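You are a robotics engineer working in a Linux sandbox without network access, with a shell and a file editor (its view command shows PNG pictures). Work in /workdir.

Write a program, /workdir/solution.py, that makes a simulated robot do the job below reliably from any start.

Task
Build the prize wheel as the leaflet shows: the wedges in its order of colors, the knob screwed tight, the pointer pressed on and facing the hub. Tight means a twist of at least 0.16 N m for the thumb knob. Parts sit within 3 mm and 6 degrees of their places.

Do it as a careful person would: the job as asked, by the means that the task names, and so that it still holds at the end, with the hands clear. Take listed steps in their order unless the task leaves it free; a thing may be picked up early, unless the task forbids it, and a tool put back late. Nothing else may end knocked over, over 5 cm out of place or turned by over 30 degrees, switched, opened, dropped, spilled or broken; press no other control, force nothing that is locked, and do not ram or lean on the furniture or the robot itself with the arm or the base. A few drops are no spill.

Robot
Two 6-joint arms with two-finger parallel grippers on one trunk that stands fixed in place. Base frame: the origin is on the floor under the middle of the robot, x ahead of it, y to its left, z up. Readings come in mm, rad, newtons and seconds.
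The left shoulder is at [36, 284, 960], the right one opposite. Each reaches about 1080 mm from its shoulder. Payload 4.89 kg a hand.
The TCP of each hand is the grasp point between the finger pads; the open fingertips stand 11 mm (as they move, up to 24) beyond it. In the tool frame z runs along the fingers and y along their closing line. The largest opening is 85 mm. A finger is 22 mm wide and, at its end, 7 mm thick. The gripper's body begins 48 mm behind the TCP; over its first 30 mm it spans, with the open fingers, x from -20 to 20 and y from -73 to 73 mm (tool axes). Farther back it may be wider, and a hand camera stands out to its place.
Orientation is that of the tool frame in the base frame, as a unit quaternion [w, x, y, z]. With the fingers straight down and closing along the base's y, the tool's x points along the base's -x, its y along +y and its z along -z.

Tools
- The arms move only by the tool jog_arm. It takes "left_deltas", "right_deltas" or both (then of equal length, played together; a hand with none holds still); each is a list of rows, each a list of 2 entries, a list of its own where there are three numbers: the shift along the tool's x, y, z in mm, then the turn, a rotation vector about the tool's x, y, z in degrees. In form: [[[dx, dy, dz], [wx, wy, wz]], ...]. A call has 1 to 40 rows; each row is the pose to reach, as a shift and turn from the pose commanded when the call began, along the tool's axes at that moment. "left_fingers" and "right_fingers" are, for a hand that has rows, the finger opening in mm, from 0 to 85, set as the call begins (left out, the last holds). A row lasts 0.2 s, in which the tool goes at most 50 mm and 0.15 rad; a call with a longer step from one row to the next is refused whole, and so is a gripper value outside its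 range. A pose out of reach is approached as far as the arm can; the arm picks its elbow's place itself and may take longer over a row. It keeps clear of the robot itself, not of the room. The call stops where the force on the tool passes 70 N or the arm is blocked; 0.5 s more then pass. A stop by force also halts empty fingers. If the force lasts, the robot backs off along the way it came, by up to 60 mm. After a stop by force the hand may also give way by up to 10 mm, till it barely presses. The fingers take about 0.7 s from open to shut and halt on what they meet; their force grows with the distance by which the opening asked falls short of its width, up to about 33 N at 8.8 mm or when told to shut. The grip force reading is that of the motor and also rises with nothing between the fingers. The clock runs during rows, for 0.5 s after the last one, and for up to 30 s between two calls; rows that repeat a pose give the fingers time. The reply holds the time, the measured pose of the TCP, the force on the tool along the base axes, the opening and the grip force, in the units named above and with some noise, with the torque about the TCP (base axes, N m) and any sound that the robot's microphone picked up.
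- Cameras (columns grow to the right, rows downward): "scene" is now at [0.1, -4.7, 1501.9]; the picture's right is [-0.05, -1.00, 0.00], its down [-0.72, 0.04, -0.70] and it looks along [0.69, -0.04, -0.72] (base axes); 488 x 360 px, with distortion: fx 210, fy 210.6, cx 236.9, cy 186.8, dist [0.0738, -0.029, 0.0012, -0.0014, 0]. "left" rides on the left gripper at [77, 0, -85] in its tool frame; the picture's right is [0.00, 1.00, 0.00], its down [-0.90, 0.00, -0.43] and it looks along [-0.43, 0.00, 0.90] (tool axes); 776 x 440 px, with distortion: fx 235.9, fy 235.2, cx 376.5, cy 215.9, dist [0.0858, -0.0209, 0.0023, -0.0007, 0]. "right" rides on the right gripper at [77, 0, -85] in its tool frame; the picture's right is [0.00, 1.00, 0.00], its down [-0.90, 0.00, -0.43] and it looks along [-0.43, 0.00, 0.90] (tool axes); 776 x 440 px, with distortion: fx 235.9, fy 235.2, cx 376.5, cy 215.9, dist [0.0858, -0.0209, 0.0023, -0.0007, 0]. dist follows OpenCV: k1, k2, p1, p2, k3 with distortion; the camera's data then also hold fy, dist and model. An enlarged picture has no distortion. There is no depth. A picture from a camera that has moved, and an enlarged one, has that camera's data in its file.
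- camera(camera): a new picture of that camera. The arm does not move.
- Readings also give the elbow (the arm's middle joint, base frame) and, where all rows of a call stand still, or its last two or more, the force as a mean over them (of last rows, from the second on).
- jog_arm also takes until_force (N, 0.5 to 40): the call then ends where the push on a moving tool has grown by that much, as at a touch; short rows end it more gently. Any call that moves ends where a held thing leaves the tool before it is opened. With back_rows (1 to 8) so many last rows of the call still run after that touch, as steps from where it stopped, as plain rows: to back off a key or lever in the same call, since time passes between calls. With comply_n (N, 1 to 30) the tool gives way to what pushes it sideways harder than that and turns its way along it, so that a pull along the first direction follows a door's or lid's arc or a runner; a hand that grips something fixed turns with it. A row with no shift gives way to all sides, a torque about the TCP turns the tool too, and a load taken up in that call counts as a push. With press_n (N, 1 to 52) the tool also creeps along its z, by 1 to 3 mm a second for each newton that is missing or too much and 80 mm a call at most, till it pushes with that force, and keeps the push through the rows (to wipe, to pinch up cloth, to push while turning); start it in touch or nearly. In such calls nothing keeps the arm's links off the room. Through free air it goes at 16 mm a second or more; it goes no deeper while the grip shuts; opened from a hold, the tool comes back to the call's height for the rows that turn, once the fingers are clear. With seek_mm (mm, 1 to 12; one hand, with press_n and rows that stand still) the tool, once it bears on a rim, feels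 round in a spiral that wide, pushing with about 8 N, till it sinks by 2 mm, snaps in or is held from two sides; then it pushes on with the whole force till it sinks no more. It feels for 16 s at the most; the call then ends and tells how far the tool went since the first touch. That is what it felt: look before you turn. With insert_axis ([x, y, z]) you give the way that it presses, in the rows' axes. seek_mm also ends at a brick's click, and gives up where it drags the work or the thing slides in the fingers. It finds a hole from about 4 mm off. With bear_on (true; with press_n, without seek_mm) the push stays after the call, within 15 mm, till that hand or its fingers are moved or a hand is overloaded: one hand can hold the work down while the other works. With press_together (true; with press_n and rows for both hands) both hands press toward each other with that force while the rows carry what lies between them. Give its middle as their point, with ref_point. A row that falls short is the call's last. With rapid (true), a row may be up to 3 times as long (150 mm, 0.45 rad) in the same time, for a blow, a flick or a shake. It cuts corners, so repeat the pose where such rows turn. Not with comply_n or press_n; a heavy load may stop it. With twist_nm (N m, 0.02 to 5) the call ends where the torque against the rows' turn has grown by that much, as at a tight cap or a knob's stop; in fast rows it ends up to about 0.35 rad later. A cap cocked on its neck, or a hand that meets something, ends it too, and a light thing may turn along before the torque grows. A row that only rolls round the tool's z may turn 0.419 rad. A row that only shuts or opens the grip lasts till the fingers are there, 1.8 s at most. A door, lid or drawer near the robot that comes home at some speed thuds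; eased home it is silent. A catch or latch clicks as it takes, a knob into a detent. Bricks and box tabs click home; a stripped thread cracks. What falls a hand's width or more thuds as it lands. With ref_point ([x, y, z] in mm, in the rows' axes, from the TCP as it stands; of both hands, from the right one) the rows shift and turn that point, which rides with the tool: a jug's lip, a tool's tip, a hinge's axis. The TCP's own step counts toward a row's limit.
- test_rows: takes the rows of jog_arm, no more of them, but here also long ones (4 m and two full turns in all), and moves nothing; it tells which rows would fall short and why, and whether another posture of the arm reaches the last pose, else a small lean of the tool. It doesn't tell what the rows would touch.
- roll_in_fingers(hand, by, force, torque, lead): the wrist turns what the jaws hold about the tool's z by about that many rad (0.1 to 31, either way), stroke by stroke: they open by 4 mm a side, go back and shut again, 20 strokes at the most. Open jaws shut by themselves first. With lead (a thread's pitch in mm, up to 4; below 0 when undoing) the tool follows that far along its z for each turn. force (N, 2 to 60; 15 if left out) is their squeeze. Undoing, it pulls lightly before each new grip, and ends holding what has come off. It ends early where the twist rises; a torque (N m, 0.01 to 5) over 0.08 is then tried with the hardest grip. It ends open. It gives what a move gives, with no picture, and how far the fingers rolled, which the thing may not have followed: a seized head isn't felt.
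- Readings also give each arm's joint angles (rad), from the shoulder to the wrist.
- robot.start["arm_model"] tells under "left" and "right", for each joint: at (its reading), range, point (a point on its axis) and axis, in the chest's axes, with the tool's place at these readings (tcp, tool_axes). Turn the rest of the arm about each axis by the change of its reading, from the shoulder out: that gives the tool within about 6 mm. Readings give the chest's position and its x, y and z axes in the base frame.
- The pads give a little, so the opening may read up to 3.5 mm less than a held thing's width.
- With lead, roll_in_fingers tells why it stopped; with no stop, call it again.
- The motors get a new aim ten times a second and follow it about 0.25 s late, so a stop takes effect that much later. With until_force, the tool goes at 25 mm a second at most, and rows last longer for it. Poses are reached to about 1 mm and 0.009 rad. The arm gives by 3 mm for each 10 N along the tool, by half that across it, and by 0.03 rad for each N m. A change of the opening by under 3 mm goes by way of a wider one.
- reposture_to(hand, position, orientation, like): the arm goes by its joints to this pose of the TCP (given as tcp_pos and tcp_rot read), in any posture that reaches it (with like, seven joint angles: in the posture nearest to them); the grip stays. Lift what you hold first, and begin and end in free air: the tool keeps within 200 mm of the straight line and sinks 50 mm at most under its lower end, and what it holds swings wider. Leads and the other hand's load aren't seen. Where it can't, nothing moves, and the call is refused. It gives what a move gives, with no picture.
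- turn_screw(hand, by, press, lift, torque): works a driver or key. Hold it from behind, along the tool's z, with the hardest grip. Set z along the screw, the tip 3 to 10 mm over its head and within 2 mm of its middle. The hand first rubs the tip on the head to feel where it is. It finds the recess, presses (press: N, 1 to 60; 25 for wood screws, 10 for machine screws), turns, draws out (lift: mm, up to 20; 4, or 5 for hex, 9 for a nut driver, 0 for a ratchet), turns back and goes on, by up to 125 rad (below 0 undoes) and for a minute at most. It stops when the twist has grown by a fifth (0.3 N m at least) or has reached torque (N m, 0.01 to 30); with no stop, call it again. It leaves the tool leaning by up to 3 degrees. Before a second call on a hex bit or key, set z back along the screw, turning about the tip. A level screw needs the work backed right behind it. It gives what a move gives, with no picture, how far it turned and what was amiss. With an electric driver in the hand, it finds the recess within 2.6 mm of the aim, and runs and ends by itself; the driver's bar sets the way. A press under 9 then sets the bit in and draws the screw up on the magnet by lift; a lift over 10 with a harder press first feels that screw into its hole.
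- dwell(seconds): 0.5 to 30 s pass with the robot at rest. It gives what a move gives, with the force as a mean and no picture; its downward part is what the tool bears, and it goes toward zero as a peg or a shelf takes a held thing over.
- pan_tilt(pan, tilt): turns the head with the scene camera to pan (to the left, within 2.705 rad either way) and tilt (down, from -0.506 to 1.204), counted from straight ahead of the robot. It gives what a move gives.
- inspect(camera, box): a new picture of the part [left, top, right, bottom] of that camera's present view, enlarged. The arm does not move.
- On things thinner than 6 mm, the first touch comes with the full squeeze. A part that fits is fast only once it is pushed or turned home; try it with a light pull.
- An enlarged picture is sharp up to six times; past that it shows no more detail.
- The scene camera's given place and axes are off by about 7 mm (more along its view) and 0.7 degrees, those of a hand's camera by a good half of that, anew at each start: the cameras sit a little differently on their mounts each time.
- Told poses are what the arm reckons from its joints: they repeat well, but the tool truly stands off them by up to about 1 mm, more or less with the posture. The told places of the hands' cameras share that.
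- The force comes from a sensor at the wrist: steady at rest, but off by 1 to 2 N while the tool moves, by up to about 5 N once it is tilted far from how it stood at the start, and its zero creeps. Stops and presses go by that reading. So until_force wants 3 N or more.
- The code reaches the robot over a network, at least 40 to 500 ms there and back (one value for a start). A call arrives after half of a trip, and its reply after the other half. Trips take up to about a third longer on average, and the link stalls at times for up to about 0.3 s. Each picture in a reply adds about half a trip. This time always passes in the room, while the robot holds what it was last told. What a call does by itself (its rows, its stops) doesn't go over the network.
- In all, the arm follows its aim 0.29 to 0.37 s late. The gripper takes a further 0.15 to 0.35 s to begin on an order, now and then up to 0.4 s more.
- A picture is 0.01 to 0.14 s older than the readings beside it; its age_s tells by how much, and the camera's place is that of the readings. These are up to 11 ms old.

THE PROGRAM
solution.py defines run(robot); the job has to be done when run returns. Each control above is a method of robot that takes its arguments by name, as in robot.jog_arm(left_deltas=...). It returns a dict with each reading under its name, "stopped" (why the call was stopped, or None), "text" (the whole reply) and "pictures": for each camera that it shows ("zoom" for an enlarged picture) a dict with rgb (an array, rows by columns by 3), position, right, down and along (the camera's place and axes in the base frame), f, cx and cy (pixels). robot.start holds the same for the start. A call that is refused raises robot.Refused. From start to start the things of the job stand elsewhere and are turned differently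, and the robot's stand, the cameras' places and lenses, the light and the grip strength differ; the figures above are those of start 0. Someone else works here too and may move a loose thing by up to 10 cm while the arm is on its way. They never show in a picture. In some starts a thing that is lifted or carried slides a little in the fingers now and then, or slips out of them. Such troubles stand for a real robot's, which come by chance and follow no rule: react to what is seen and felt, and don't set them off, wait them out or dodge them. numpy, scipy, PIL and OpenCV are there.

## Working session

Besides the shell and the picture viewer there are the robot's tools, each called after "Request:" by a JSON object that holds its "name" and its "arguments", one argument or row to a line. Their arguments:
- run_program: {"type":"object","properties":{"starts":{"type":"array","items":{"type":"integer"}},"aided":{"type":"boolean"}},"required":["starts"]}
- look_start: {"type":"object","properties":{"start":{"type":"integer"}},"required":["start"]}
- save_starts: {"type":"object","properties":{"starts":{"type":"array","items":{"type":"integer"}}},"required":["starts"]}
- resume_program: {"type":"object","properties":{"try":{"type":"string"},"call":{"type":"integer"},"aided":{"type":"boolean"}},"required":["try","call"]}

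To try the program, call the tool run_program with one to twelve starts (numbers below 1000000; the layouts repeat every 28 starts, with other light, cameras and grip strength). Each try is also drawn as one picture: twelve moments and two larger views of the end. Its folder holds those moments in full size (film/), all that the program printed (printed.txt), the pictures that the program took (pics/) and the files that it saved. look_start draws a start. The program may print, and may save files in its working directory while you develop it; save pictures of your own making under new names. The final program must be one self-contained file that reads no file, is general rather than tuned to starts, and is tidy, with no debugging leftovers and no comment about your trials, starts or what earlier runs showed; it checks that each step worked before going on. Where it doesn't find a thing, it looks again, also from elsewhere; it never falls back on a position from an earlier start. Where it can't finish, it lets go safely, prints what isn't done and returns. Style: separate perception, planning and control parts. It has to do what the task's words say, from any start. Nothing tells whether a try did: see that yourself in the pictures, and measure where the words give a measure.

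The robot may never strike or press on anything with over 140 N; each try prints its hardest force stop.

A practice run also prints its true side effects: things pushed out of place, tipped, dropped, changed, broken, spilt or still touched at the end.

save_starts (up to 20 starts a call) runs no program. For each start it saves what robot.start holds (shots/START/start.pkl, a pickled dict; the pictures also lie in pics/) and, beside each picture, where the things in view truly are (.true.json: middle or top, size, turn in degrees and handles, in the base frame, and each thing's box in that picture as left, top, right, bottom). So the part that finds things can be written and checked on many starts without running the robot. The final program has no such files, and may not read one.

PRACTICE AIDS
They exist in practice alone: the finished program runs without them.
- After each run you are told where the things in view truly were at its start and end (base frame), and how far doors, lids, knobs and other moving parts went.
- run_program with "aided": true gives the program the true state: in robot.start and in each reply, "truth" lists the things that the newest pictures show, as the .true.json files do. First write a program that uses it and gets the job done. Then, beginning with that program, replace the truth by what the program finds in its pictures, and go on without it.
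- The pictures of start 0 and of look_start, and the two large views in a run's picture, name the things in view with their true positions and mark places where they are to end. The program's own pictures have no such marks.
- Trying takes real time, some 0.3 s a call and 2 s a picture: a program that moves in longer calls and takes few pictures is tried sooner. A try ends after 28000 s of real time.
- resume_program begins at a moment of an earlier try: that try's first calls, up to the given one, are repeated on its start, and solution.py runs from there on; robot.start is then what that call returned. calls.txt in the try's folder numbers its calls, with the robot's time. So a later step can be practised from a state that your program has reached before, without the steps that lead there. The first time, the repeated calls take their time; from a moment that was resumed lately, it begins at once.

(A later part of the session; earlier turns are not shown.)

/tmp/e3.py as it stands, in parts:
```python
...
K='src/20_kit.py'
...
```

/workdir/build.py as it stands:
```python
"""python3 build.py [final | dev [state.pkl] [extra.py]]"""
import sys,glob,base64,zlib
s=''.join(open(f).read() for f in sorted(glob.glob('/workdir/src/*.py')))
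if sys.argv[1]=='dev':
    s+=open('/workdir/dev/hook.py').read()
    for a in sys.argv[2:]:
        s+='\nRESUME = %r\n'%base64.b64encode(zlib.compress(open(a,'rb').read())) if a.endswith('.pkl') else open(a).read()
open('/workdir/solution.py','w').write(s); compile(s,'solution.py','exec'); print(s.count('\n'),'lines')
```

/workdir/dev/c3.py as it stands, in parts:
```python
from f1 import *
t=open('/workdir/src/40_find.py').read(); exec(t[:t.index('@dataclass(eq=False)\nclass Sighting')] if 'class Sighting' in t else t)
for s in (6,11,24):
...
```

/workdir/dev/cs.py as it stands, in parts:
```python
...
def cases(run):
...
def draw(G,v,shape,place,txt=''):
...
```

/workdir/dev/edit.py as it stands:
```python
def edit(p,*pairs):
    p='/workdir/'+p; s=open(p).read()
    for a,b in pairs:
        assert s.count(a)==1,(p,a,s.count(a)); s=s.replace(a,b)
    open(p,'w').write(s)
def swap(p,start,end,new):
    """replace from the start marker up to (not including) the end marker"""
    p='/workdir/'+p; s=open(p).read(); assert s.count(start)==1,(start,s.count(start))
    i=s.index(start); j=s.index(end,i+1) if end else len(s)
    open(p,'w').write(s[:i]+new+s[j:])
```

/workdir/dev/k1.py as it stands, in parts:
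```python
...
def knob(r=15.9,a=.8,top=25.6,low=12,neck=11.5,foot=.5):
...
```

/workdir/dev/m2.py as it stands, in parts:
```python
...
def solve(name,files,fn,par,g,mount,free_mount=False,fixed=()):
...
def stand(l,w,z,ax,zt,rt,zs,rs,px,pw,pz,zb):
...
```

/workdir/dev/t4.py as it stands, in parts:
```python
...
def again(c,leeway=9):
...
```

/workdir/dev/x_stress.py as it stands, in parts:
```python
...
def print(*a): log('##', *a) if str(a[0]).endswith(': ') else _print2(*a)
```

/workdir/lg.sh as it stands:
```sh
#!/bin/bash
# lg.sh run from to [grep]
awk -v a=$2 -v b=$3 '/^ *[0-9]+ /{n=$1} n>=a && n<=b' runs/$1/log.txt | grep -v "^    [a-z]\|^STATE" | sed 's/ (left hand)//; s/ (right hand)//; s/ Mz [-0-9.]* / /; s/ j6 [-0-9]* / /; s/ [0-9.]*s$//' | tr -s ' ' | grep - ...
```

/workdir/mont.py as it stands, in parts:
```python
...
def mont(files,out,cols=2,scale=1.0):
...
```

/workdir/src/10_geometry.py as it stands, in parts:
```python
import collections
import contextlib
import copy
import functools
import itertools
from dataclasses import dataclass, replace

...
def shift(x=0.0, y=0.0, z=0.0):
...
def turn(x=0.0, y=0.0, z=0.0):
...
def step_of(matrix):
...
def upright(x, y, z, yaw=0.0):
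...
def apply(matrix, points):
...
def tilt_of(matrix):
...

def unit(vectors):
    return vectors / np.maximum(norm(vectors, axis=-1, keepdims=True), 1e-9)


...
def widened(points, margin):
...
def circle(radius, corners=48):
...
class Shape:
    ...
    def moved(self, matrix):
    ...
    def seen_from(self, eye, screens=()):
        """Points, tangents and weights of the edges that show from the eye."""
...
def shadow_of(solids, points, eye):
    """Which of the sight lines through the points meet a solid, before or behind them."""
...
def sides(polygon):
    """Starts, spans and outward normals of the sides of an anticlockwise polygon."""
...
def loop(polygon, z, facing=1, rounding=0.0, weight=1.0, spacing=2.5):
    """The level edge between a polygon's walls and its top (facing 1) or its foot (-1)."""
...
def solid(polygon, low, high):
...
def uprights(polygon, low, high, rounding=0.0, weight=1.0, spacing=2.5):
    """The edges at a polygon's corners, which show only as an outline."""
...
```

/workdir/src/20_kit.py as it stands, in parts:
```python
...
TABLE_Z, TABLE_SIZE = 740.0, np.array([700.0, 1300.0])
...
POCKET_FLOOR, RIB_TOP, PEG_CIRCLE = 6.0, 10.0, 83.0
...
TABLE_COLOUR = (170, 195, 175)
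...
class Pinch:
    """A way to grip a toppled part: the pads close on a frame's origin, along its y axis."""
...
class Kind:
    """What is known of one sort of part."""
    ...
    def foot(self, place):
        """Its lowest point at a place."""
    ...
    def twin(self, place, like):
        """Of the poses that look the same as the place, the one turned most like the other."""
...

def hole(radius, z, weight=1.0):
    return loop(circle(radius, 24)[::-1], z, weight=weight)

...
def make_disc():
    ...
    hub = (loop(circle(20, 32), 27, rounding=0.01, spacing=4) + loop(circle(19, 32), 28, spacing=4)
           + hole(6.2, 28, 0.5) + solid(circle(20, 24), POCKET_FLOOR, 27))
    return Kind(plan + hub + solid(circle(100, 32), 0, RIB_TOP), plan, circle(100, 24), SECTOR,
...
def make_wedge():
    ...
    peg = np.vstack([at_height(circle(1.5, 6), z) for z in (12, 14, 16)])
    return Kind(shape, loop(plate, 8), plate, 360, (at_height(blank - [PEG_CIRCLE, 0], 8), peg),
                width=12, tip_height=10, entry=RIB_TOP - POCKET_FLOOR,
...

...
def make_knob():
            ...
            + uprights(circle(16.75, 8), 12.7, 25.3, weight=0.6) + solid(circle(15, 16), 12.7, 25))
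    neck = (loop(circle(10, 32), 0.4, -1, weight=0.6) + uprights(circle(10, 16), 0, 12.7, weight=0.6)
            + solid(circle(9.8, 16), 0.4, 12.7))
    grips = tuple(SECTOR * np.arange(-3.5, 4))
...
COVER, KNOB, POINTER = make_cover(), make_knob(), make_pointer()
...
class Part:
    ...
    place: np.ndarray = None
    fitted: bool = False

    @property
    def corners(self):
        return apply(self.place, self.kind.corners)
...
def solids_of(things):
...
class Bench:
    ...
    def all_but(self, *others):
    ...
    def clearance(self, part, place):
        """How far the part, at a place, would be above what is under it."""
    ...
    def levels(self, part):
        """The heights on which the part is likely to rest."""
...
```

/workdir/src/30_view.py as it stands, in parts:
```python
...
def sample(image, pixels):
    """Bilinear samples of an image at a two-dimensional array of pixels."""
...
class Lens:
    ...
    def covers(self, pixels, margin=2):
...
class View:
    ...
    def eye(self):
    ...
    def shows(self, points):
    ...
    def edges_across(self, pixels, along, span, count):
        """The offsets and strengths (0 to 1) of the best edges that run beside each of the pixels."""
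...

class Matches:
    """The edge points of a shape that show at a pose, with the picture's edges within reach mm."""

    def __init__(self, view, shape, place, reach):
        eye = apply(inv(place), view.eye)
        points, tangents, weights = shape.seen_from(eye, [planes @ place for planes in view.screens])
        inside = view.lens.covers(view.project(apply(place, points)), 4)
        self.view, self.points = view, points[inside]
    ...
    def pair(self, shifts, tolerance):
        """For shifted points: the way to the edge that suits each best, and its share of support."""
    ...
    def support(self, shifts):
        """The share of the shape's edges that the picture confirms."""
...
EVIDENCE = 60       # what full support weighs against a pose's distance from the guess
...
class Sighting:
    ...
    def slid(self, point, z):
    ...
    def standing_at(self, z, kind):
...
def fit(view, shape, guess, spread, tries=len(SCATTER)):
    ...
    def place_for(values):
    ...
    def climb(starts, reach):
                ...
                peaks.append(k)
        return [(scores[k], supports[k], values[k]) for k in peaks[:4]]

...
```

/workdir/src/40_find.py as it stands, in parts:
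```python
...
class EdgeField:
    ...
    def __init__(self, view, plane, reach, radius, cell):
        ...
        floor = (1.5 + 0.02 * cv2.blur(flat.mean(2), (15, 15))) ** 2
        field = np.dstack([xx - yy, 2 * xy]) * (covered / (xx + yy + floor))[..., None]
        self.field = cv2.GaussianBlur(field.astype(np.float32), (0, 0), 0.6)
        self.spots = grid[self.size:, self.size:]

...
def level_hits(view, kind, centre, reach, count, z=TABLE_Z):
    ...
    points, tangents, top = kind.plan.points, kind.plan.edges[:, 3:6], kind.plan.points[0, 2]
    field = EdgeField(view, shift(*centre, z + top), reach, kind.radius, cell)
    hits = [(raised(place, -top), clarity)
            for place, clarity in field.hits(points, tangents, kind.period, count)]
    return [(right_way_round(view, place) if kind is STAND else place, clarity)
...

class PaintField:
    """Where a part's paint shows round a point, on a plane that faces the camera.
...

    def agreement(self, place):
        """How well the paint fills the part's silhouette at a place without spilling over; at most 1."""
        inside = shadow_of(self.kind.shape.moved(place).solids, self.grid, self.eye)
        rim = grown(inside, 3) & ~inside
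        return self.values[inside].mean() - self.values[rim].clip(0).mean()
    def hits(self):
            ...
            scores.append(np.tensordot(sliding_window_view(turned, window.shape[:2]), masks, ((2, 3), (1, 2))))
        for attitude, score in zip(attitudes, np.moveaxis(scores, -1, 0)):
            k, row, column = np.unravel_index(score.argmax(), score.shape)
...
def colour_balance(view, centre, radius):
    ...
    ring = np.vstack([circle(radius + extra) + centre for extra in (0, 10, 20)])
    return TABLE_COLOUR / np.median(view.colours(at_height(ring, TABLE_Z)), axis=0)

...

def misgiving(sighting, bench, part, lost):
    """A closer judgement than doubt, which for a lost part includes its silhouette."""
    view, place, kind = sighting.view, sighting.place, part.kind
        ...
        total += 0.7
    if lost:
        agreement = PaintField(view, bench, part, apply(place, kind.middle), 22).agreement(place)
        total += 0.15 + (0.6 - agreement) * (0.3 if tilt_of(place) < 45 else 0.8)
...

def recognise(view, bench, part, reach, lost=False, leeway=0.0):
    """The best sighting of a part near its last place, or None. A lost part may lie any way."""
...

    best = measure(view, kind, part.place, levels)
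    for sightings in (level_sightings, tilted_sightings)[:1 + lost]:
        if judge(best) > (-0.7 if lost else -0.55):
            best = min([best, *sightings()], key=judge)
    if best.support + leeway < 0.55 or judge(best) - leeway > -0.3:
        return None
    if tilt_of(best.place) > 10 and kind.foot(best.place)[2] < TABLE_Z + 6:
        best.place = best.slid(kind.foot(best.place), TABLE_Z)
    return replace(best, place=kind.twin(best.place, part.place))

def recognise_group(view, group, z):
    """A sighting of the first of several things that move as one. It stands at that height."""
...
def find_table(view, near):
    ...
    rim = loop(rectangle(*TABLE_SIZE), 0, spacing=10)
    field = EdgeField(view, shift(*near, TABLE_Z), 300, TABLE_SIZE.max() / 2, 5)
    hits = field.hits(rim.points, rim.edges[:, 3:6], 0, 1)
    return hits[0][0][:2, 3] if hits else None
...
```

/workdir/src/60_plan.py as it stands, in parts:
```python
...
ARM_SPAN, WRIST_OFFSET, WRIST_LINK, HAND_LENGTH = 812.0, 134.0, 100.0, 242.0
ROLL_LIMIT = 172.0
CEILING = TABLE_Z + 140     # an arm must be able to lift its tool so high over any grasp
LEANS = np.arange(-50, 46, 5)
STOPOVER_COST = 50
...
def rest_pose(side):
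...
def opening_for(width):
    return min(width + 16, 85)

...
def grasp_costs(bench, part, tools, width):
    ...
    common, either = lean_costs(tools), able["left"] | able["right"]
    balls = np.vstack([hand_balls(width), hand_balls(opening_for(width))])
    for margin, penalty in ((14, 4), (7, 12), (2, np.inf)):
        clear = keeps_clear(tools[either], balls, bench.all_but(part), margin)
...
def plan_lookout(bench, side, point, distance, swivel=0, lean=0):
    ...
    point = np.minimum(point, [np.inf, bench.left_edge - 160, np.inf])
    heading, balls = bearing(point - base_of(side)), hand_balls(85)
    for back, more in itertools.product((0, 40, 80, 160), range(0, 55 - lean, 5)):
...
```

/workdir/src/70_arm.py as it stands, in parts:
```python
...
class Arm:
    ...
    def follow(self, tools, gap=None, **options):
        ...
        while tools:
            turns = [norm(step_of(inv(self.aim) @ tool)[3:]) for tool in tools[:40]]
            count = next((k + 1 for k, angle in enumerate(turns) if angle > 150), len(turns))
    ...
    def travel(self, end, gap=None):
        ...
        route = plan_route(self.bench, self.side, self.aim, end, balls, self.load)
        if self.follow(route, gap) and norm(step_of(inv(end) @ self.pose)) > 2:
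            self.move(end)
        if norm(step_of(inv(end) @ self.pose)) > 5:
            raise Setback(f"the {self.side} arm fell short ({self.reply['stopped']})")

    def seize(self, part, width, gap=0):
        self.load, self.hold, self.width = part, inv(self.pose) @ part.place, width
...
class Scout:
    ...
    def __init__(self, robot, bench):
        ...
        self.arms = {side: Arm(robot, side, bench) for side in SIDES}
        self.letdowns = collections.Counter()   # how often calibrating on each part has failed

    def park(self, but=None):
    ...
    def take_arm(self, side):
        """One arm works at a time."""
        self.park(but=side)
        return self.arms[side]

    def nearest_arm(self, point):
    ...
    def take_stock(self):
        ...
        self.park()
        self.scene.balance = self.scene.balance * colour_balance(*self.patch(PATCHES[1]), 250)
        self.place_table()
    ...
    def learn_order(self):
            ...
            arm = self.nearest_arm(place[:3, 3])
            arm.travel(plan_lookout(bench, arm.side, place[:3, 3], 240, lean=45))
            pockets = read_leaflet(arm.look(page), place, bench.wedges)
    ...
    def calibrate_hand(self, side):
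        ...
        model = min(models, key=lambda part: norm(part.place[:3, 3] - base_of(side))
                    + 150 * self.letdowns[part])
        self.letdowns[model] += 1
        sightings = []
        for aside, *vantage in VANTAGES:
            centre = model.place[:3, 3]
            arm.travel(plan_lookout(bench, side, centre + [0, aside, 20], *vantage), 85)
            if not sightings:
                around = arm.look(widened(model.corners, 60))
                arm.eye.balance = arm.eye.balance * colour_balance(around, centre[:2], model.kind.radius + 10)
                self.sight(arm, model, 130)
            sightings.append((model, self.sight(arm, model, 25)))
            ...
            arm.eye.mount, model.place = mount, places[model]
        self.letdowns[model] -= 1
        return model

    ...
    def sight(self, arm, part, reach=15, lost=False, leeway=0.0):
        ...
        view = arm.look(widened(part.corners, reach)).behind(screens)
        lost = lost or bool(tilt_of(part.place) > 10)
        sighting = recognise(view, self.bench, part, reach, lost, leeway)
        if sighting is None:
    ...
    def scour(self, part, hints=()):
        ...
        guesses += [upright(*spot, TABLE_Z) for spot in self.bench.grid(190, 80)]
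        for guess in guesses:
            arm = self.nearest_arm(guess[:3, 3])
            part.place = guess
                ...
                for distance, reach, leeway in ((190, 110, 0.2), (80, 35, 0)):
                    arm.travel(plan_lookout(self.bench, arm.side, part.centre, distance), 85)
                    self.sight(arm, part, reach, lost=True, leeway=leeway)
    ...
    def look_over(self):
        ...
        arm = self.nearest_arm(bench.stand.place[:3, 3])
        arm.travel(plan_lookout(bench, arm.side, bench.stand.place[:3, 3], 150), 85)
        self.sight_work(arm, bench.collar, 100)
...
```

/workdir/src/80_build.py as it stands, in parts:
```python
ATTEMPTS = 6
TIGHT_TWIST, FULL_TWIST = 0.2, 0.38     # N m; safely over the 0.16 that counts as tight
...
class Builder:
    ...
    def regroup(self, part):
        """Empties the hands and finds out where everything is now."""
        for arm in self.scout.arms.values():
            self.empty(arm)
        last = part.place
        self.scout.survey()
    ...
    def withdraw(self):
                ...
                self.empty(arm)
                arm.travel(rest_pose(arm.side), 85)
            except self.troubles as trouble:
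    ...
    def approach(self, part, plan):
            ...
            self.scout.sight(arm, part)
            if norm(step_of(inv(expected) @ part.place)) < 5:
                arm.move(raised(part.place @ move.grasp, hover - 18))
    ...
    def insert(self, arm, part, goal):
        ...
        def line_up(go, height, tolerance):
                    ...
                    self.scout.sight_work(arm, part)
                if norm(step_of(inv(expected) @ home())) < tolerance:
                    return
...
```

```bash
cd /workdir; W=210 ./lg.sh 018_start86 455 480 "sight|plan|##"; W=210 ./lg.sh 018_start88 328 352 "sight|plan|##"; R=runs/018_start; ls ${R}86/o46* ${R}88/o33*; python3 mont.py /tmp/m.png 3 .6 ${R}86/o46[2-5]*knob* ${R}88/o33[5-7]*knob* start0/pics/000_scene.png
```

```text
460 sight knob [758.9 -45.5 793.3] y16.9 t67.5 sup 0.62 col 0.01 mis -0.36 moved [ 14.6 29.9 -48.9 -56.5 37.1 -4.6] free [ 0. 0. -0.2] 0.62 err [ 0.5 -12.8 20.3 -64.4 21.8 20.9] tilt 66
462 sight knob [758.9 -45.5 792.2] y16.3 t64.8 sup 0.74 col 0.00 mis -0.55 moved [ 0.5 0.9 -0.4 1.8 -2.4 -6. ] free [-0. 0. -0.] 0.73 err [ 0.5 -12.8 19.2 -62.9 16.5 16.5] tilt 66
plan knob left lean -50 head -112 cost 45 [788.5 78.5 739.6] y180.0 t0.0
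465 sight knob NONE 3.5s [758.9 -45.5 792.2] y16.3 t64.8 err [ 0.5 -12.8 19.2 -62.9 16.5 16.5] tilt 66
## Trouble with the knob: the knob is not where it was
474 sight knob [758.7 -45.5 792.9] y16.7 t67.3 sup 0.68 col 0.02 mis -0.36 moved [-0.5 -0.5 0.3 -1.9 1.8 4.4] free [-0.1 -0.1 -0.2] 0.69 err [ 0.2 -12.8 19.9 -64.5 20.3 19.8] tilt 66
476 sight knob [758.8 -45.4 792.9] y17.5 t64.9 sup 0.73 col 0.01 mis -0.53 moved [ 0.2 -0. 0.1 1.8 -1.7 -1.9] free [ 0. 0. -0.1] 0.73 err [ 0.4 -12.7 19.9 -62.7 17.9 18.8] tilt 66
plan knob left lean -50 head -112 cost 46 [788.5 78.5 739.6] y180.0 t0.0
479 sight knob NONE 4.0s [758.8 -45.4 792.9] y17.5 t64.9 err [ 0.4 -12.7 19.9 -62.7 17.9 18.8] tilt 66
## Trouble with the knob: the knob is not where it was
333 sight knob [720.7 164.6 743. ] y40.2 t20.2 sup 0.60 col 0.04 mis -0.23 moved [ 9.1 -8.5 3. -19.7 -4.4 4.1] free [-3.7 -0. 0.4] 0.60 err [ -0.9 -3.7 3. -19.9 -3.5 -1.4] tilt 180
335 sight knob [720.1 159.2 746.1] y30.7 t40.2 sup 0.64 col 0.03 mis -0.37 moved [ -3.8 -4.7 1.8 -20.6 7.3 -6.9] free [-1.9 -1.3 1.2] 0.60 err [ -4.9 -7.4 6.1 -40.2 2.9 -10.2] tilt 180
plan knob left lean -25 head -68 cost 24 [797.9 34.7 804.2] y134.1 t0.1
337 sight knob NONE 4.5s [720.1 159.2 746.1] y30.7 t40.2 err [ -4.9 -7.4 6.1 -40.2 2.9 -10.2] tilt 180
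## Trouble with the knob: the knob is not where it was
346 sight knob [718.9 167.7 729.3] y39.2 t2.2 sup 0.77 col 0.03 mis -0.34 moved [ 9.5 -4.9 -10.7 -1.8 1.3 3.8] free [-1.6 -0.5 0.7] 0.78 err [ -0.3 -0.2 -10.7 -1.7 1.4 -1.8] tilt 180
348 sight knob [719.4 168.3 765.5] y41.3 t179.1 sup 0.83 col 0.03 mis -0.64 moved [ -0. -1. 36.3 -177.9 -3.2 -3.4] free [ 0.2 -0.2 -0.1] 0.82 err [ 0.5 -0. 25.5 -179.7 -0.4 -1.3] tilt 180
plan knob left lean -155 head -68 cost 902 [658.5 258.5 755.7] y90.0 t90.0
350 sight knob [719.3 168.5 766. ] y41.3 t177.3 sup 0.82 col 0.04 mis -0.46 moved [ 0. -0.2 -0.5 2. 0.6 -0.1] free [ 0.5 -0. 0.2] 0.81 err [ 0.6 0.1 26. -177.7 -0.6 -2.2] tilt 180
runs/018_start86/o460_knob.jpg
runs/018_start86/o462_knob.jpg
runs/018_start86/o465_none_knob.jpg
runs/018_start88/o330_group.jpg
runs/018_start88/o331_group.jpg
runs/018_start88/o333_knob.jpg
runs/018_start88/o335_knob.jpg
runs/018_start88/o337_none_knob.jpg
```

View /tmp/m.png

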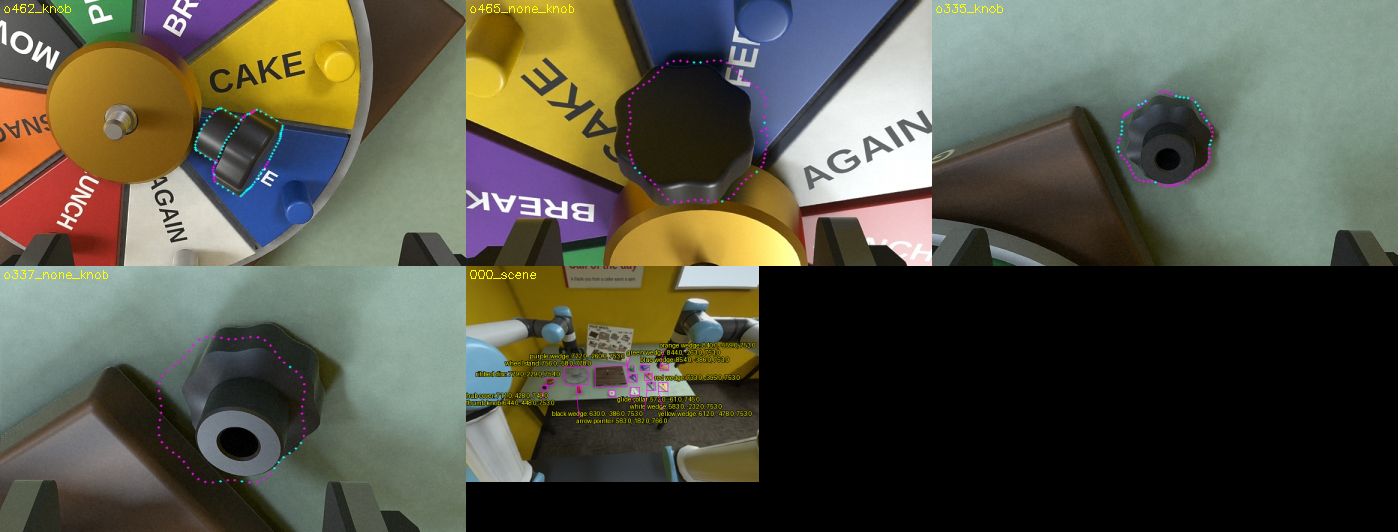

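```bash
cd /workdir/dev && cat > t5.py <<'EOF'
from t4 import *
out=[]
for a in sys.argv[1:]:
  run,n=a.split(':'); c=[c for c in cases(run) if c['n']==int(n)][0]; B,p,v,r,m=again(c); K=p.kind
  for q in (r,measure(v,K,c['place'],B.levels(p))):
    print(a,'t%.0f sup %.2f col %.2f agree %.2f clear %.1f mis %.2f'%(tilt_of(q.place),q.support,colour_doubt(v,p,q.place),PaintField(v,B,p,apply(q.place,K.middle),22).agreement(q.place),B.clearance(p,q.place),misgiving(q,B,p,True)),step_of(inv(c['place'])@K.twin(q.place,c['place']))); out.append(draw(G,v,K.shape,q.place))
mont(out,'/tmp/m.png',4,.5)
EOF
python3 t5.py 018_start86:465 018_start88:350
```

```text
018_start86:465 t67 sup 0.92 col 0.12 agree 0.01 clear 0.8 mis -0.07 [-3.4  0.2 -1.  -1.7  0.7  2.1]
018_start86:465 t67 sup 0.92 col 0.12 agree 0.01 clear 0.8 mis -0.07 [-3.4  0.2 -1.  -1.7  0.7  2.1]
018_start88:350 t177 sup 0.82 col 0.04 agree 0.51 clear 0.2 mis -0.46 [ 0.  -0.2 -0.5  2.   0.6 -0.1]
018_start88:350 t177 sup 0.82 col 0.04 agree 0.52 clear -0.5 mis -0.47 [-0.3  0.5  0.1  2.   0.6 -0.1]
```

View /tmp/m.png

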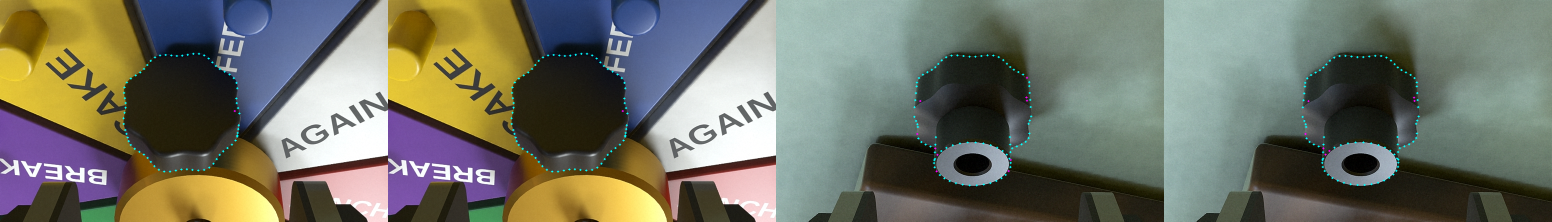

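```bash
cd /workdir/dev && python3 - <<'EOF'
from edit import *
edit('src/10_geometry.py',("import collections\n",""),("import dataclass, replace","import dataclass, field, replace"))
edit('src/20_kit.py',
("""def hole(radius, z, weight=1.0):
    return loop(circle(radius, 24)[::-1], z, weight=weight)""","""def hole(radius, z, facing=1, weight=1.0):
    return loop(circle(radius, 24)[::-1], z, facing, weight=weight)"""),
("hole(6.2, 28, 0.5)","hole(6.2, 28, weight=0.5)"),
("""    neck = (loop(circle(10, 32), 0.4, -1, weight=0.6) + uprights(circle(10, 16), 0, 12.7, weight=0.6)
            + solid(circle(9.8, 16), 0.4, 12.7))""","""    neck = (loop(circle(10, 32), 0.4, -1, weight=0.6) + hole(4.7, 0.2, -1)
            + uprights(circle(10, 16), 0, 12.7, weight=0.6) + solid(circle(9.8, 16), 0.4, 12.7))"""),
("""    fitted: bool = False

""","""    fitted: bool = False
    letdowns: list = field(default_factory=list)    # tool poses at which work on it went wrong

"""))
swap('src/40_find.py','    best = measure(view, kind, part.place, levels)\n','    if tilt_of(best.place) > 10','''    best = measure(view, kind, part.place, levels)
    if misgiving(best, bench, part, lost=False) > (-0.65 if lost else -0.55):
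        for sightings in (level_sightings, tilted_sightings)[:1 + lost]:
            if judge(best) > -0.7:
                best = min([best, *sightings()], key=judge)
        if best.support + leeway < 0.55 or judge(best) - leeway > -0.3:
            return None
''')
edit('src/60_plan.py',("""    balls = np.vstack([hand_balls(width), hand_balls(opening_for(width))])
""","""    for count, failed in enumerate(part.letdowns):
        change = tools - failed
        common += 10 * count * ((norm(change[..., :3, :3], axis=(-2, -1)) < 0.7)
                                & (norm(change[..., :2, 3], axis=-1) < 40))
    balls = np.vstack([hand_balls(width), hand_balls(opening_for(width))])
"""))
edit('src/70_arm.py',("        self.letdowns = collections.Counter()   # how often calibrating on each part has failed\n","        self.working = None     # the arm that was taken last\n"),
("""        self.park(but=side)
        return self.arms[side]""","""        self.park(but=side)
        self.working = self.arms[side]
        return self.working"""),
("150 * self.letdowns[part])\n        self.letdowns[model] += 1\n","150 * len(part.letdowns))\n        model.letdowns.append(arm.aim)\n"),
("        self.letdowns[model] -= 1\n","        model.letdowns.pop()\n"),
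("""        for guess in guesses:
            arm = self.nearest_arm(guess[:3, 3])""","""        swivel = (-50, 0, 50)[len(part.letdowns) % 3]
        for guess in guesses:
            arm = self.nearest_arm(guess[:3, 3])"""),
("part.centre, distance), 85)","part.centre, distance, swivel), 85)"))
edit('src/80_build.py',("""        for arm in self.scout.arms.values():
            self.empty(arm)
        last = part.place""","""        part.letdowns.append(self.scout.working.aim)
        for arm in self.scout.arms.values():
            self.empty(arm)
        last = part.place"""),("ATTEMPTS = 6","ATTEMPTS = 8"))
EOF
export OMP_NUM_THREADS=1; (O=1 python3 t4.py "name=='knob' and lost" 018_start{88,55,53} & O=2 python3 t4.py "name=='knob' and lost and n<470" 018_start{86,91,94}; wait); cd ..; python3 build.py final; python3 dev/lint.py; awk 'length>100 {print FILENAME":"FNR": "$0}' src/*.py | cut -c5-
```

```text
018_start86 414:-0.3 416:-0.5 418:-0.5 429:-0.5 431:-0.8 460:-0.4 462:-0.5 [465 kno d3 t67/66 s0.92 m-0.07 vis1]
018_start91 345:-0.5 347:-0.7 349:-0.7 [380 kno d1 t75/67 s0.62 m-0.25 vis1] 382:-0.4 384:-0.6
018_start88 300:-0.5 302:-0.7 304:-0.7 [333 kno d2 t17/180 s0.57 m-0.22 vis1] 335:-0.6 [337 kno d3 t85/180 s0.62 m-0.27 vis1] 346:-0.5 348:-0.6 350:-0.4 360:-0.6 362:-0.8
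018_start94 [321 kno d0 t93/94 s0.69 m-0.21 vis1] [323 kno d4 t35/94 s0.45 m-0.16 vis1] 325:-0.4 335:-0.4 338:-0.7 369:-0.7 371:-0.8
018_start55 [445 kno d3 t52/180 s0.61 m-0.55 vis1] [447 kno d4 t0/180 s0.54 m-0.36 vis1] [468 kno d1 t0/180 s0.92 m-0.49 vis1] 470:-0.5 472:-0.6 482:-0.6 485:-0.7
018_start53 [338 kno d2 t95/94 s0.53 m-0.25 vis1] 340:-0.6 343:-0.5 345:-0.3 374:-0.4 376:-0.6 379:-0.4
2027 lines
45 long lines of 2027
20_kit.py:115:     plan = loop(circle(100, 96), RIB_TOP, spacing=9) + loop(circle(95, 96)[::-1], RIB_TOP, spacing=9)
20_kit.py:134:                 stances=tuple(turn(x=way * tilt) for tilt in (20, 40, 50, 60, 145) for way in (1, -1)))
30_view.py:96:         """The offsets and strengths (0 to 1) of the best edges that run beside each of the pixels."""
30_view.py:105:         peaks = middle * ((middle >= before) & (middle > after) & (middle > 2 * lengthwise[:, 1:-1]))
30_view.py:106:         offsets = offsets[1:-1] + (after - before) / np.maximum(4 * middle - 2 * (before + after), 1e-6)
30_view.py:109:         return np.float32(offsets), np.float32(peaks ** 1.5 / (peaks ** 1.5 + (2 * self.grain) ** 1.5))
30_view.py:117:         points, tangents, weights = shape.seen_from(eye, [planes @ place for planes in view.screens])
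30_view.py:127:         self.offsets, self.strengths = view.edges_across(self.pixels, along, self.span, 3 + int(reach / 2))
30_view.py:135:         """For shifted points: the way to the edge that suits each best, and its share of support."""
30_view.py:139:         misses, agreement = (np.take_along_axis(array, best, -1)[..., 0] for array in (misses, agreement))
30_view.py:184:         slope = 100 * np.array([matches.shifts(place_for(starts[0] + step)) for step in np.eye(6) / 100])
30_view.py:185:         for tolerance in np.geomspace(matches.span / 5, matches.tolerance / 2, 7).clip(matches.tolerance):
30_view.py:189:             values = values + np.linalg.solve(stiffness, ((pull * misses) @ slope.T - values)[..., None])[..., 0]
30_view.py:194:             if all(np.abs(shifts[k] - shifts[other]) @ matches.weights > tolerance for other in peaks[:4]):
40_find.py:2:     """A grid of so many cells each way on a plane, the view laid onto it, and what the view covers."""
40_find.py:132:         share = cv2.GaussianBlur(self.values.clip(0), (0, 0), self.CELLS / 2, borderType=cv2.BORDER_CONSTANT)
40_find.py:136:         """How well the paint fills the part's silhouette at a place without spilling over; at most 1."""
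40_find.py:145:         attitudes = [turn(x=tilt) @ turn(z=spin) @ shift(*-self.kind.middle) for tilt in range(0, 181, 12)
40_find.py:146:                      for spin in np.arange(0, self.kind.period or 1, 12 / np.sin(np.radians(tilt)).clip(0.01))]
40_find.py:147:         masks = np.float32([shadow_of(self.kind.shape.moved(self.plane @ attitude).solids, window, self.eye)
40_find.py:151:             turned = cv2.warpAffine(self.values, cv2.getRotationMatrix2D((centre, centre), yaw, 1), None)
40_find.py:152:             scores.append(np.tensordot(sliding_window_view(turned, window.shape[:2]), masks, ((2, 3), (1, 2))))
40_find.py:174:                 turns = [norm(step_of(inv(part.kind.twin(other, place)) @ place)[3:]) for other in taken]
40_find.py:190:     return [replace(fit(view, kind.shape, place, kind.spread(3, 3, 8, 1, 1, 3), 1 + int(kind.radius // 2)),
40_find.py:227:     """A sighting near the guess: upright on one of the levels, unless the view speaks against it."""
40_find.py:229:     resting = [fit(view, kind.shape, free.standing_at(z, kind), kind.spread(1.5, 1.5, 0.4, 0.2, 0.2, 2))
40_find.py:235:     """A sighting of a held part. It can slide along the pads and turn between them, but not tip them."""
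40_find.py:238:     seen = fit(view, kind.shape.moved(inv(pads)), tool @ hold @ pads, kind.spread(2.5, 0.7, 3, 0.6, 4, 3))
40_find.py:280:         hits = [hit for z in heights for hit in level_hits(view, kind, part.place[:2, 3], reach, 6, z)]
40_find.py:329:     spread = np.r_[4, 4, 8, 0.5, 0.5, 0.5, np.repeat([0.1 if p in known else 100 for p in parts], 3)]
40_find.py:347:     return *unpack(values), max(norm(misfit) for misfit, (part, _) in zip(misfits(values), sightings)
40_find.py:377:     """The bearing of each wedge in the leaflet's view from above, with the pointer at 0; or None."""
60_plan.py:42:     """For tool poses: the forearm's end, the stretch that is to spare and the last joint's angle."""
60_plan.py:93:     """For tool poses: whether the balls miss the table and the things, with a margin to their sides."""
60_plan.py:272:                     strokes.append(Move(side, grasps[first], KNOB.width, knob.place @ turn(z=-angle),
60_plan.py:278:     """A pose that points the hand at a point from a distance, leaning by as much more as it must."""
60_plan.py:284:         if (within_reach(bench, side, tools, 5) & keeps_clear(tools, balls, bench.all_but(), 30)).all():
70_arm.py:9: VANTAGES = ((0, 150, 0, 0), (0, 70, -90, 0), (70, 60, 0, -15), (0, 70, 90, 0), (-70, 60, 0, 0), (0, 90, 0, 25))
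70_arm.py:93:         """Sinks to the end, or that much beyond, unless it touches. Gives the height that is left."""
70_arm.py:181:             screens = solids_of(thing for thing in bench.all_but() if thing.fitted or thing in found)
70_arm.py:230:                 arm.eye.balance = arm.eye.balance * colour_balance(around, centre[:2], model.kind.radius + 10)
70_arm.py:273:                     arm.travel(plan_lookout(self.bench, arm.side, part.centre, distance, swivel), 85)
80_build.py:114:         return threaded and -3 < height < part.kind.drive + 2 and tilt < 3 and (yaw < 5 or part.kind is KNOB)
80_build.py:185:             seeks = attempt // 2 if part.kind is WEDGE else 2     # a seek would turn the wheel along
80_build.py:191:         """Lowers the tool to a height, feeling round where it catches. Tells whether it got there."""
```

```bash
cd /workdir/dev && python3 - <<'EOF'
from edit import *
edit('src/10_geometry.py',("import contextlib\n",'''"""Builds the prize wheel as its leaflet shows.

Perception fits models of the kit's edges to enlarged pictures. Planning picks an arm, a grasp
and a clear route for each part. Control lines the part up by eye, seats it by feel and checks
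the result; after any trouble it finds the part again and repeats the step.
"""

import contextlib
'''))
edit('src/20_kit.py',
("    plan = loop(circle(100, 96), RIB_TOP, spacing=9) + loop(circle(95, 96)[::-1], RIB_TOP, spacing=9)\n",
 "    plan = (loop(circle(100, 96), RIB_TOP, spacing=9)\n            + loop(circle(95, 96)[::-1], RIB_TOP, spacing=9))\n"),
("""    return Kind(shape, loop(plate, 8), plate, 360,""","""    stances = tuple(turn(x=way * tilt) for tilt in (20, 40, 50, 60, 145) for way in (1, -1))
    return Kind(shape, loop(plate, 8), plate, 360,"""),
("""entry=RIB_TOP - POCKET_FLOOR,
                pinches=(Pinch(upright(-24.5, 0, 2, 90), 71.7),), lettering=lettering,
                stances=tuple(turn(x=way * tilt) for tilt in (20, 40, 50, 60, 145) for way in (1, -1)))""",
"""entry=RIB_TOP - POCKET_FLOOR, lettering=lettering,
                pinches=(Pinch(upright(-24.5, 0, 2, 90), 71.7),), stances=stances)"""))
swap('src/30_view.py','''        """The offsets and strengths (0 to 1)''','\n\nclass Matches:','''        """The offsets and strengths (0 to 1) of the best edges that run beside each pixel."""
        normals = along[:, ::-1] * [1, -1]
        offsets = np.arange(-np.ceil(span) - 1, np.ceil(span) + 2)
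        line = pixels[:, None] + offsets[:, None] * normals[:, None]
        slope_x, slope_y = (sum(sample(slope, line + k * along[:, None]) for k in (-2, 0, 2)) / 3
                            for slope in self.slopes)
        across, lengthwise = (norm(slope_x * way[:, None, :1] + slope_y * way[:, None, 1:], axis=2)
                              for way in (normals, along))
        before, middle, after = across[:, :-2], across[:, 1:-1], across[:, 2:]
        is_peak = (middle >= before) & (middle > after) & (middle > 2 * lengthwise[:, 1:-1])
        bend = np.maximum(2 * middle - before - after, 5e-7)
        offsets = offsets[1:-1] + (after - before) / (2 * bend)
        strengths = is_peak * middle ** 1.5 / (middle ** 1.5 + (2 * self.grain) ** 1.5)
        best = np.argsort(-strengths, axis=1)[:, :count]
        return [np.float32(np.take_along_axis(array, best, 1)) for array in (offsets, strengths)]
''')
edit('src/30_view.py',
("""        eye = apply(inv(place), view.eye)
        points, tangents, weights = shape.seen_from(eye, [planes @ place for planes in view.screens])
""","""        eye, screens = apply(inv(place), view.eye), [planes @ place for planes in view.screens]
        points, tangents, weights = shape.seen_from(eye, screens)
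"""),
("""        self.offsets, self.strengths = view.edges_across(self.pixels, along, self.span, 3 + int(reach / 2))
""","""        count = 3 + int(reach / 2)
        self.offsets, self.strengths = view.edges_across(self.pixels, along, self.span, count)
"""),
("the way to the edge that suits each best, and its share of support.","the way to the edge that suits each best, and its support."),
("""        misses, agreement = (np.take_along_axis(array, best, -1)[..., 0] for array in (misses, agreement))
""","""        misses, agreement = (np.take_along_axis(array, best, -1)[..., 0]
                             for array in (misses, agreement))
"""))
swap('src/30_view.py','        slope = 100 * np.array(','        return [(scores[k]','''        nudged = starts[0] + np.eye(6) / 100
        slope = 100 * np.array([matches.shifts(place_for(row)) for row in nudged])
        narrowing = np.geomspace(matches.span / 5, matches.tolerance / 2, 7)
        for tolerance in narrowing.clip(matches.tolerance):
            misses, shares = matches.pair((values - starts[0]) @ slope, tolerance)
            pull = shares * EVIDENCE / tolerance ** 2
            stiffness = (pull[:, None] * slope) @ slope.T + np.eye(6)
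            force = (pull * misses) @ slope.T - values
            values = values + np.linalg.solve(stiffness, force[..., None])[..., 0]
        shifts = (values - starts[0]) @ slope
        supports, peaks = matches.support(shifts), []
        scores = supports - (values ** 2).sum(1) / (2 * EVIDENCE)
        for k in np.argsort(-scores):
            if (np.abs(shifts[k] - shifts[peaks[:4]]) @ matches.weights > tolerance).all():
                peaks.append(k)
''')
edit('src/40_find.py',
("A grid of so many cells each way on a plane, the view laid onto it, and what the view covers.","A grid of so many cells each way on a plane, the view laid onto it, and what it covers."),
("""        share = cv2.GaussianBlur(self.values.clip(0), (0, 0), self.CELLS / 2, borderType=cv2.BORDER_CONSTANT)
""","""        share = cv2.GaussianBlur(self.values.clip(0), (0, 0), self.CELLS / 2,
                                 borderType=cv2.BORDER_CONSTANT)
"""),
("How well the paint fills the part's silhouette at a place without spilling over; at most 1.","How well the paint fills the part's silhouette without spilling over; at most 1."),
("""        inside = shadow_of(self.kind.shape.moved(place).solids, self.grid, self.eye)
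""","""        inside = self.silhouette(place, self.grid)
"""),
("    def agreement(self, place):",'''    def silhouette(self, place, grid):
        return shadow_of(self.kind.shape.moved(place).solids, grid, self.eye)

    def agreement(self, place):'''),
("A sighting near the guess: upright on one of the levels, unless the view speaks against it.","A sighting near the guess: upright on one of the levels, if the view allows that."),
("""    resting = [fit(view, kind.shape, free.standing_at(z, kind), kind.spread(1.5, 1.5, 0.4, 0.2, 0.2, 2))
""","""    level = kind.spread(1.5, 1.5, 0.4, 0.2, 0.2, 2)
    resting = [fit(view, kind.shape, free.standing_at(z, kind), level)
"""),
("It can slide along the pads and turn between them, but not tip them.","It can slide and turn between the pads, but not tip them."),
("""    seen = fit(view, kind.shape.moved(inv(pads)), tool @ hold @ pads, kind.spread(2.5, 0.7, 3, 0.6, 4, 3))
""","""    spread = kind.spread(2.5, 0.7, 3, 0.6, 4, 3)
    seen = fit(view, kind.shape.moved(inv(pads)), tool @ hold @ pads, spread)
"""),
("""    spread = np.r_[4, 4, 8, 0.5, 0.5, 0.5, np.repeat([0.1 if p in known else 100 for p in parts], 3)]
""","""    freedom = [0.1 if part in known else 100 for part in parts]
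    spread = np.r_[4, 4, 8, 0.5, 0.5, 0.5, np.repeat(freedom, 3)]
"""),
("""    return *unpack(values), max(norm(misfit) for misfit, (part, _) in zip(misfits(values), sightings)
                                if part in (known or parts))
""","""    worst = max(norm(misfit) for misfit, (part, _) in zip(misfits(values), sightings)
                if part in (known or parts))
    return *unpack(values), worst
"""),
("The bearing of each wedge in the leaflet's view from above, with the pointer at 0; or None.","Each wedge's bearing in the leaflet's view from above, with the pointer at 0; or None."),
("""    return [replace(fit(view, kind.shape, place, kind.spread(3, 3, 8, 1, 1, 3), 1 + int(kind.radius // 2)),
                    clarity=clarity)
""","""    spread, tries = kind.spread(3, 3, 8, 1, 1, 3), 1 + int(kind.radius // 2)
    return [replace(fit(view, kind.shape, place, spread, tries), clarity=clarity)
"""),
("""        field = np.dstack([xx - yy, 2 * xy]) * (covered / (xx + yy + floor))[..., None]
        self.field = cv2.GaussianBlur(field.astype(np.float32), (0, 0), 0.6)
""","""        doubled = np.dstack([xx - yy, 2 * xy]) * (covered / (xx + yy + floor))[..., None]
        self.field = cv2.GaussianBlur(doubled.astype(np.float32), (0, 0), 0.6)
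"""),
("    field = EdgeField(view, shift(*centre","    edges = EdgeField(view, shift(*centre"),("in field.hits(points","in edges.hits(points"),
("    field = EdgeField(view, shift(*near","    edges = EdgeField(view, shift(*near"),("hits = field.hits(rim","hits = edges.hits(rim"))
swap('src/40_find.py','        attitudes = [turn(x=tilt)','        for attitude, score in zip(','''        attitudes = list(attitudes_of(self.kind))
        masks = np.float32([self.silhouette(self.plane @ way, window) for way in attitudes])
        yaws, scores = range(0, 360, 10), []
        for yaw in yaws:
            turning = cv2.getRotationMatrix2D((centre, centre), yaw, 1)
            turned = cv2.warpAffine(self.values, turning, None)
            windows = sliding_window_view(turned, window.shape[:2])
            scores.append(np.tensordot(windows, masks, ((2, 3), (1, 2))))
''')
edit('src/40_find.py',("class PaintField:",'''def attitudes_of(kind, step=12):
    """Poses of every tilt, round the part's middle, but for their turn about the vertical."""
    for tilt in range(0, 181, step):
        for spin in np.arange(0, kind.period or 1, step / np.sin(np.radians(tilt)).clip(0.01)):
            yield turn(x=tilt) @ turn(z=spin) @ shift(*-kind.middle)


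class PaintField:'''),
("""                turns = [norm(step_of(inv(part.kind.twin(other, place)) @ place)[3:]) for other in taken]
""","""                turns = [angle_between(part.kind.twin(other, place), place) for other in taken]
"""))
edit('src/10_geometry.py',("def unit(vectors):",'''def angle_between(first, second):
    return norm(step_of(inv(first) @ second)[3:])


def mismatch(first, second):
    """How far two poses differ, with a degree counted as a millimetre."""
    return norm(step_of(inv(first) @ second))


def unit(vectors):'''))
swap('src/40_find.py','def recognise(view','def recognise_group(','''def level_sightings(view, bench, part, reach, heights):
    """Sightings at the best of the places where a part's outline shows, level, at the heights."""
    centre = part.place[:2, 3]
    hits = [hit for z in heights for hit in level_hits(view, part.kind, centre, reach, 6, z)]
    hits.sort(key=lambda hit: colour_doubt(view, part, hit[0]) - hit[1])
    for place, _ in hits[:2 + len(heights)]:
        yield measure(view, part.kind, place, bench.levels(part))


def tilted_sightings(view, bench, part, level_place):
    """Sightings of a part on patches of its paint, and upside down where it seemed level."""
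    flipped = level_place @ shift(z=part.kind.height) @ turn(x=180)
    guesses = [flipped] if part.kind.pinches else []
    for guess in (*guesses, *tumbled_guesses(view, bench, part)):
        rough = fit(view, part.kind.shape, guess, part.kind.spread(4, 4, 4, 6, 6, 6))
        yield measure(view, part.kind, settled(rough, bench, part), bench.levels(part))


def recognise(view, bench, part, reach, lost=False, leeway=0.0):
    """The best sighting of a part near its last place, or None. A lost part may lie any way."""
    kind, any_way = part.kind, lost or tilt_of(part.place) > 10
    judge = functools.cache(lambda sighting: misgiving(sighting, bench, part, any_way))
    best = measure(view, kind, part.place, bench.levels(part))
    if lost or misgiving(best, bench, part, False) > -0.55:
        heights = [part.place[2, 3], *TABLE_Z + np.arange(0, 75 * any_way, 9)]
        if judge(best) > -0.7:
            best = min([best, *level_sightings(view, bench, part, reach, heights)], key=judge)
        if judge(best) > -0.7 and any_way:
            best = min([best, *tilted_sightings(view, bench, part, best.place)], key=judge)
        if best.support + leeway < 0.55 or judge(best) - leeway > -0.3:
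            return None
    if tilt_of(best.place) > 10 and kind.foot(best.place)[2] < TABLE_Z + 6:
        best.place = best.slid(kind.foot(best.place), TABLE_Z)
    return replace(best, place=kind.twin(best.place, part.place))


''')
edit('src/40_find.py',("def misgiving(sighting, bench, part, lost):\n    \"\"\"A closer judgement than doubt, which for a lost part includes its silhouette.","def misgiving(sighting, bench, part, by_silhouette):\n    \"\"\"A closer judgement than doubt, for views from a hand."),
("    if lost:\n        agreement","    if by_silhouette:\n        agreement"))
edit('src/60_plan.py',
("the forearm's end, the stretch that is to spare and the last joint's angle.","the forearm's end, the stretch to spare and the last joint's angle."),
("whether the balls miss the table and the things, with a margin to their sides.","whether the balls miss the table, and the things by a margin sideways."),
("""                    strokes.append(Move(side, grasps[first], KNOB.width, knob.place @ turn(z=-angle),
                                        costs[rest].max() - angle / 5))
""","""                    goal, cost = knob.place @ turn(z=-angle), costs[rest].max() - angle / 5
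                    strokes.append(Move(side, grasps[first], KNOB.width, goal, cost))
"""),
("A pose that points the hand at a point from a distance, leaning by as much more as it must.","A pose that points the hand at a point from a distance, leaning more if it must."),
("""        if (within_reach(bench, side, tools, 5) & keeps_clear(tools, balls, bench.all_but(), 30)).all():
""","""        clear = keeps_clear(tools, balls, bench.all_but(), 30)
        if clear.all() and within_reach(bench, side, tools, 5).all():
"""))
edit('src/70_arm.py',
("(70, 60, 0, -15), (0, 70, 90, 0)","(70, 60, 0, -15),\n            (0, 70, 90, 0)"),
("Sinks to the end, or that much beyond, unless it touches. Gives the height that is left.","Sinks to the end, or that much beyond, unless it touches. Gives the height left."),
("""            screens = solids_of(thing for thing in bench.all_but() if thing.fitted or thing in found)
""","""            screens = solids_of([*found, *(thing for thing in bench.all_but() if thing.fitted)])
"""),
("""                around = arm.look(widened(model.corners, 60))
                arm.eye.balance = arm.eye.balance * colour_balance(around, centre[:2], model.kind.radius + 10)
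""","""                around = arm.look(widened(model.corners, 60))
                arm.eye.balance = colour_balance(around, centre[:2], model.kind.radius + 10)
"""),
("self.scene.balance = self.scene.balance * colour_balance(","self.scene.balance = colour_balance("),
("""                    arm.travel(plan_lookout(self.bench, arm.side, part.centre, distance, swivel), 85)
""","""                    arm.face(part.centre, distance, swivel)
"""),
("arm.travel(plan_lookout(bench, arm.side, place[:3, 3], 240, lean=45))","arm.face(place[:3, 3], 240, lean=45)"),
("arm.travel(plan_lookout(bench, side, centre + [0, aside, 20], *vantage), 85)","arm.face(centre + [0, aside, 20], *vantage)"),
("arm.travel(plan_lookout(bench, arm.side, bench.stand.place[:3, 3], 150), 85)","arm.face(bench.stand.place[:3, 3], 150)"),
("    def seize(self",'''    def face(self, point, distance, swivel=0, lean=0):
        """Takes the open hand to where its camera sees the point."""
        self.travel(plan_lookout(self.bench, self.side, point, distance, swivel, lean), WIDE_OPEN)

    def seize(self'''),
("        lost = lost or bool(tilt_of(part.place) > 10)\n",""),
("[norm(step_of(inv(self.aim) @ tool)[3:]) for tool in tools[:40]]","[angle_between(self.aim, tool) for tool in tools[:40]]"),
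("and norm(step_of(inv(end) @ self.pose)) > 2:","and mismatch(end, self.pose) > 2:"),
("if norm(step_of(inv(end) @ self.pose)) > 5:","if mismatch(end, self.pose) > 5:"))
edit('src/60_plan.py',("ROLL_LIMIT = 172.0\n","ROLL_LIMIT = 172.0\nWIDE_OPEN = 85\n"),("min(width + 16, 85)","min(width + 16, WIDE_OPEN)"),("hand_balls(85)","hand_balls(WIDE_OPEN)"))
edit('src/80_build.py',
("""        return threaded and -3 < height < part.kind.drive + 2 and tilt < 3 and (yaw < 5 or part.kind is KNOB)
""","""        aligned = tilt < 3 and (yaw < 5 or part.kind is KNOB)
        return threaded and aligned and -3 < height < part.kind.drive + 2
"""),
("     # a seek would turn the wheel along","   # a seek turns the wheel along"),
("Lowers the tool to a height, feeling round where it catches. Tells whether it got there.","Lowers the tool to a height, feeling round where it catches. Tells whether it did."),
("rest_pose(arm.side), 85)","rest_pose(arm.side), WIDE_OPEN)"),
("norm(step_of(inv(expected) @ part.place)) < 5","mismatch(expected, part.place) < 5"),
("norm(step_of(inv(expected) @ home())) < tolerance","mismatch(expected, home()) < tolerance"))
EOF
cd ..; python3 build.py final; python3 dev/lint.py; cd dev
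export OMP_NUM_THREADS=1; (O=1 python3 t4.py "name=='knob' and lost and n<473" 018_start{88,55} & O=2 python3 t4.py "n>45 and n%3==0" 017_start{54,42}; wait); python3 p1.py 3 23
```

```text
2080 lines
0 long lines of 2080
017_start54 48:-0.8 54:-0.8 192:-0.8 207:-0.8 231:-0.7 246:-0.8 252:-0.6 255:-0.7 258:-0.7 261:-0.7 276:-0.6 279:-0.8 294:-0.8 342:-0.8 345:-0.8 396:-0.7 405:-0.7
017_start42 [81 yel d48 t0/0 s0.37 m2.89 vis1] 96:-0.7 165:-0.7 231:-0.8 261:0.5 267:-0.7 282:-0.8 288:-0.8 291:-0.7 294:-0.8 405:-0.7 420:-0.7
018_start88 300:-0.5 302:-0.7 304:-0.7 [333 kno d1 t180/180 s0.75 m-0.27 vis1] 335:-0.6 337:-0.5 346:-0.5 348:-0.6 350:-0.4 360:-0.6 362:-0.8
018_start55 445:-0.6 447:-0.7 468:-0.6 470:-0.7 472:-0.6
3 7s [  6.9  39.8 592. ] col R0 | dis L15 | yel R20 | blu R15 R20 | whi R10 | pur R10 | hub R0 | kno L15 | poi R0
23 12s [  7.   39.8 712. ] yel L10 | blu R35 | whi L5 | red R5 | bla R5 | gre R25 L0 | pur L15
```

```bash
cd /workdir/dev && python3 - <<'EOF'
from edit import *
edit('src/40_find.py',("    return TABLE_COLOUR / np.median(","    return view.balance * TABLE_COLOUR / np.median("))
EOF
cd ..; python3 build.py final; python3 dev/lint.py; cp -r src dev/src_v3
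```

```text
2080 lines
0 long lines of 2080
```

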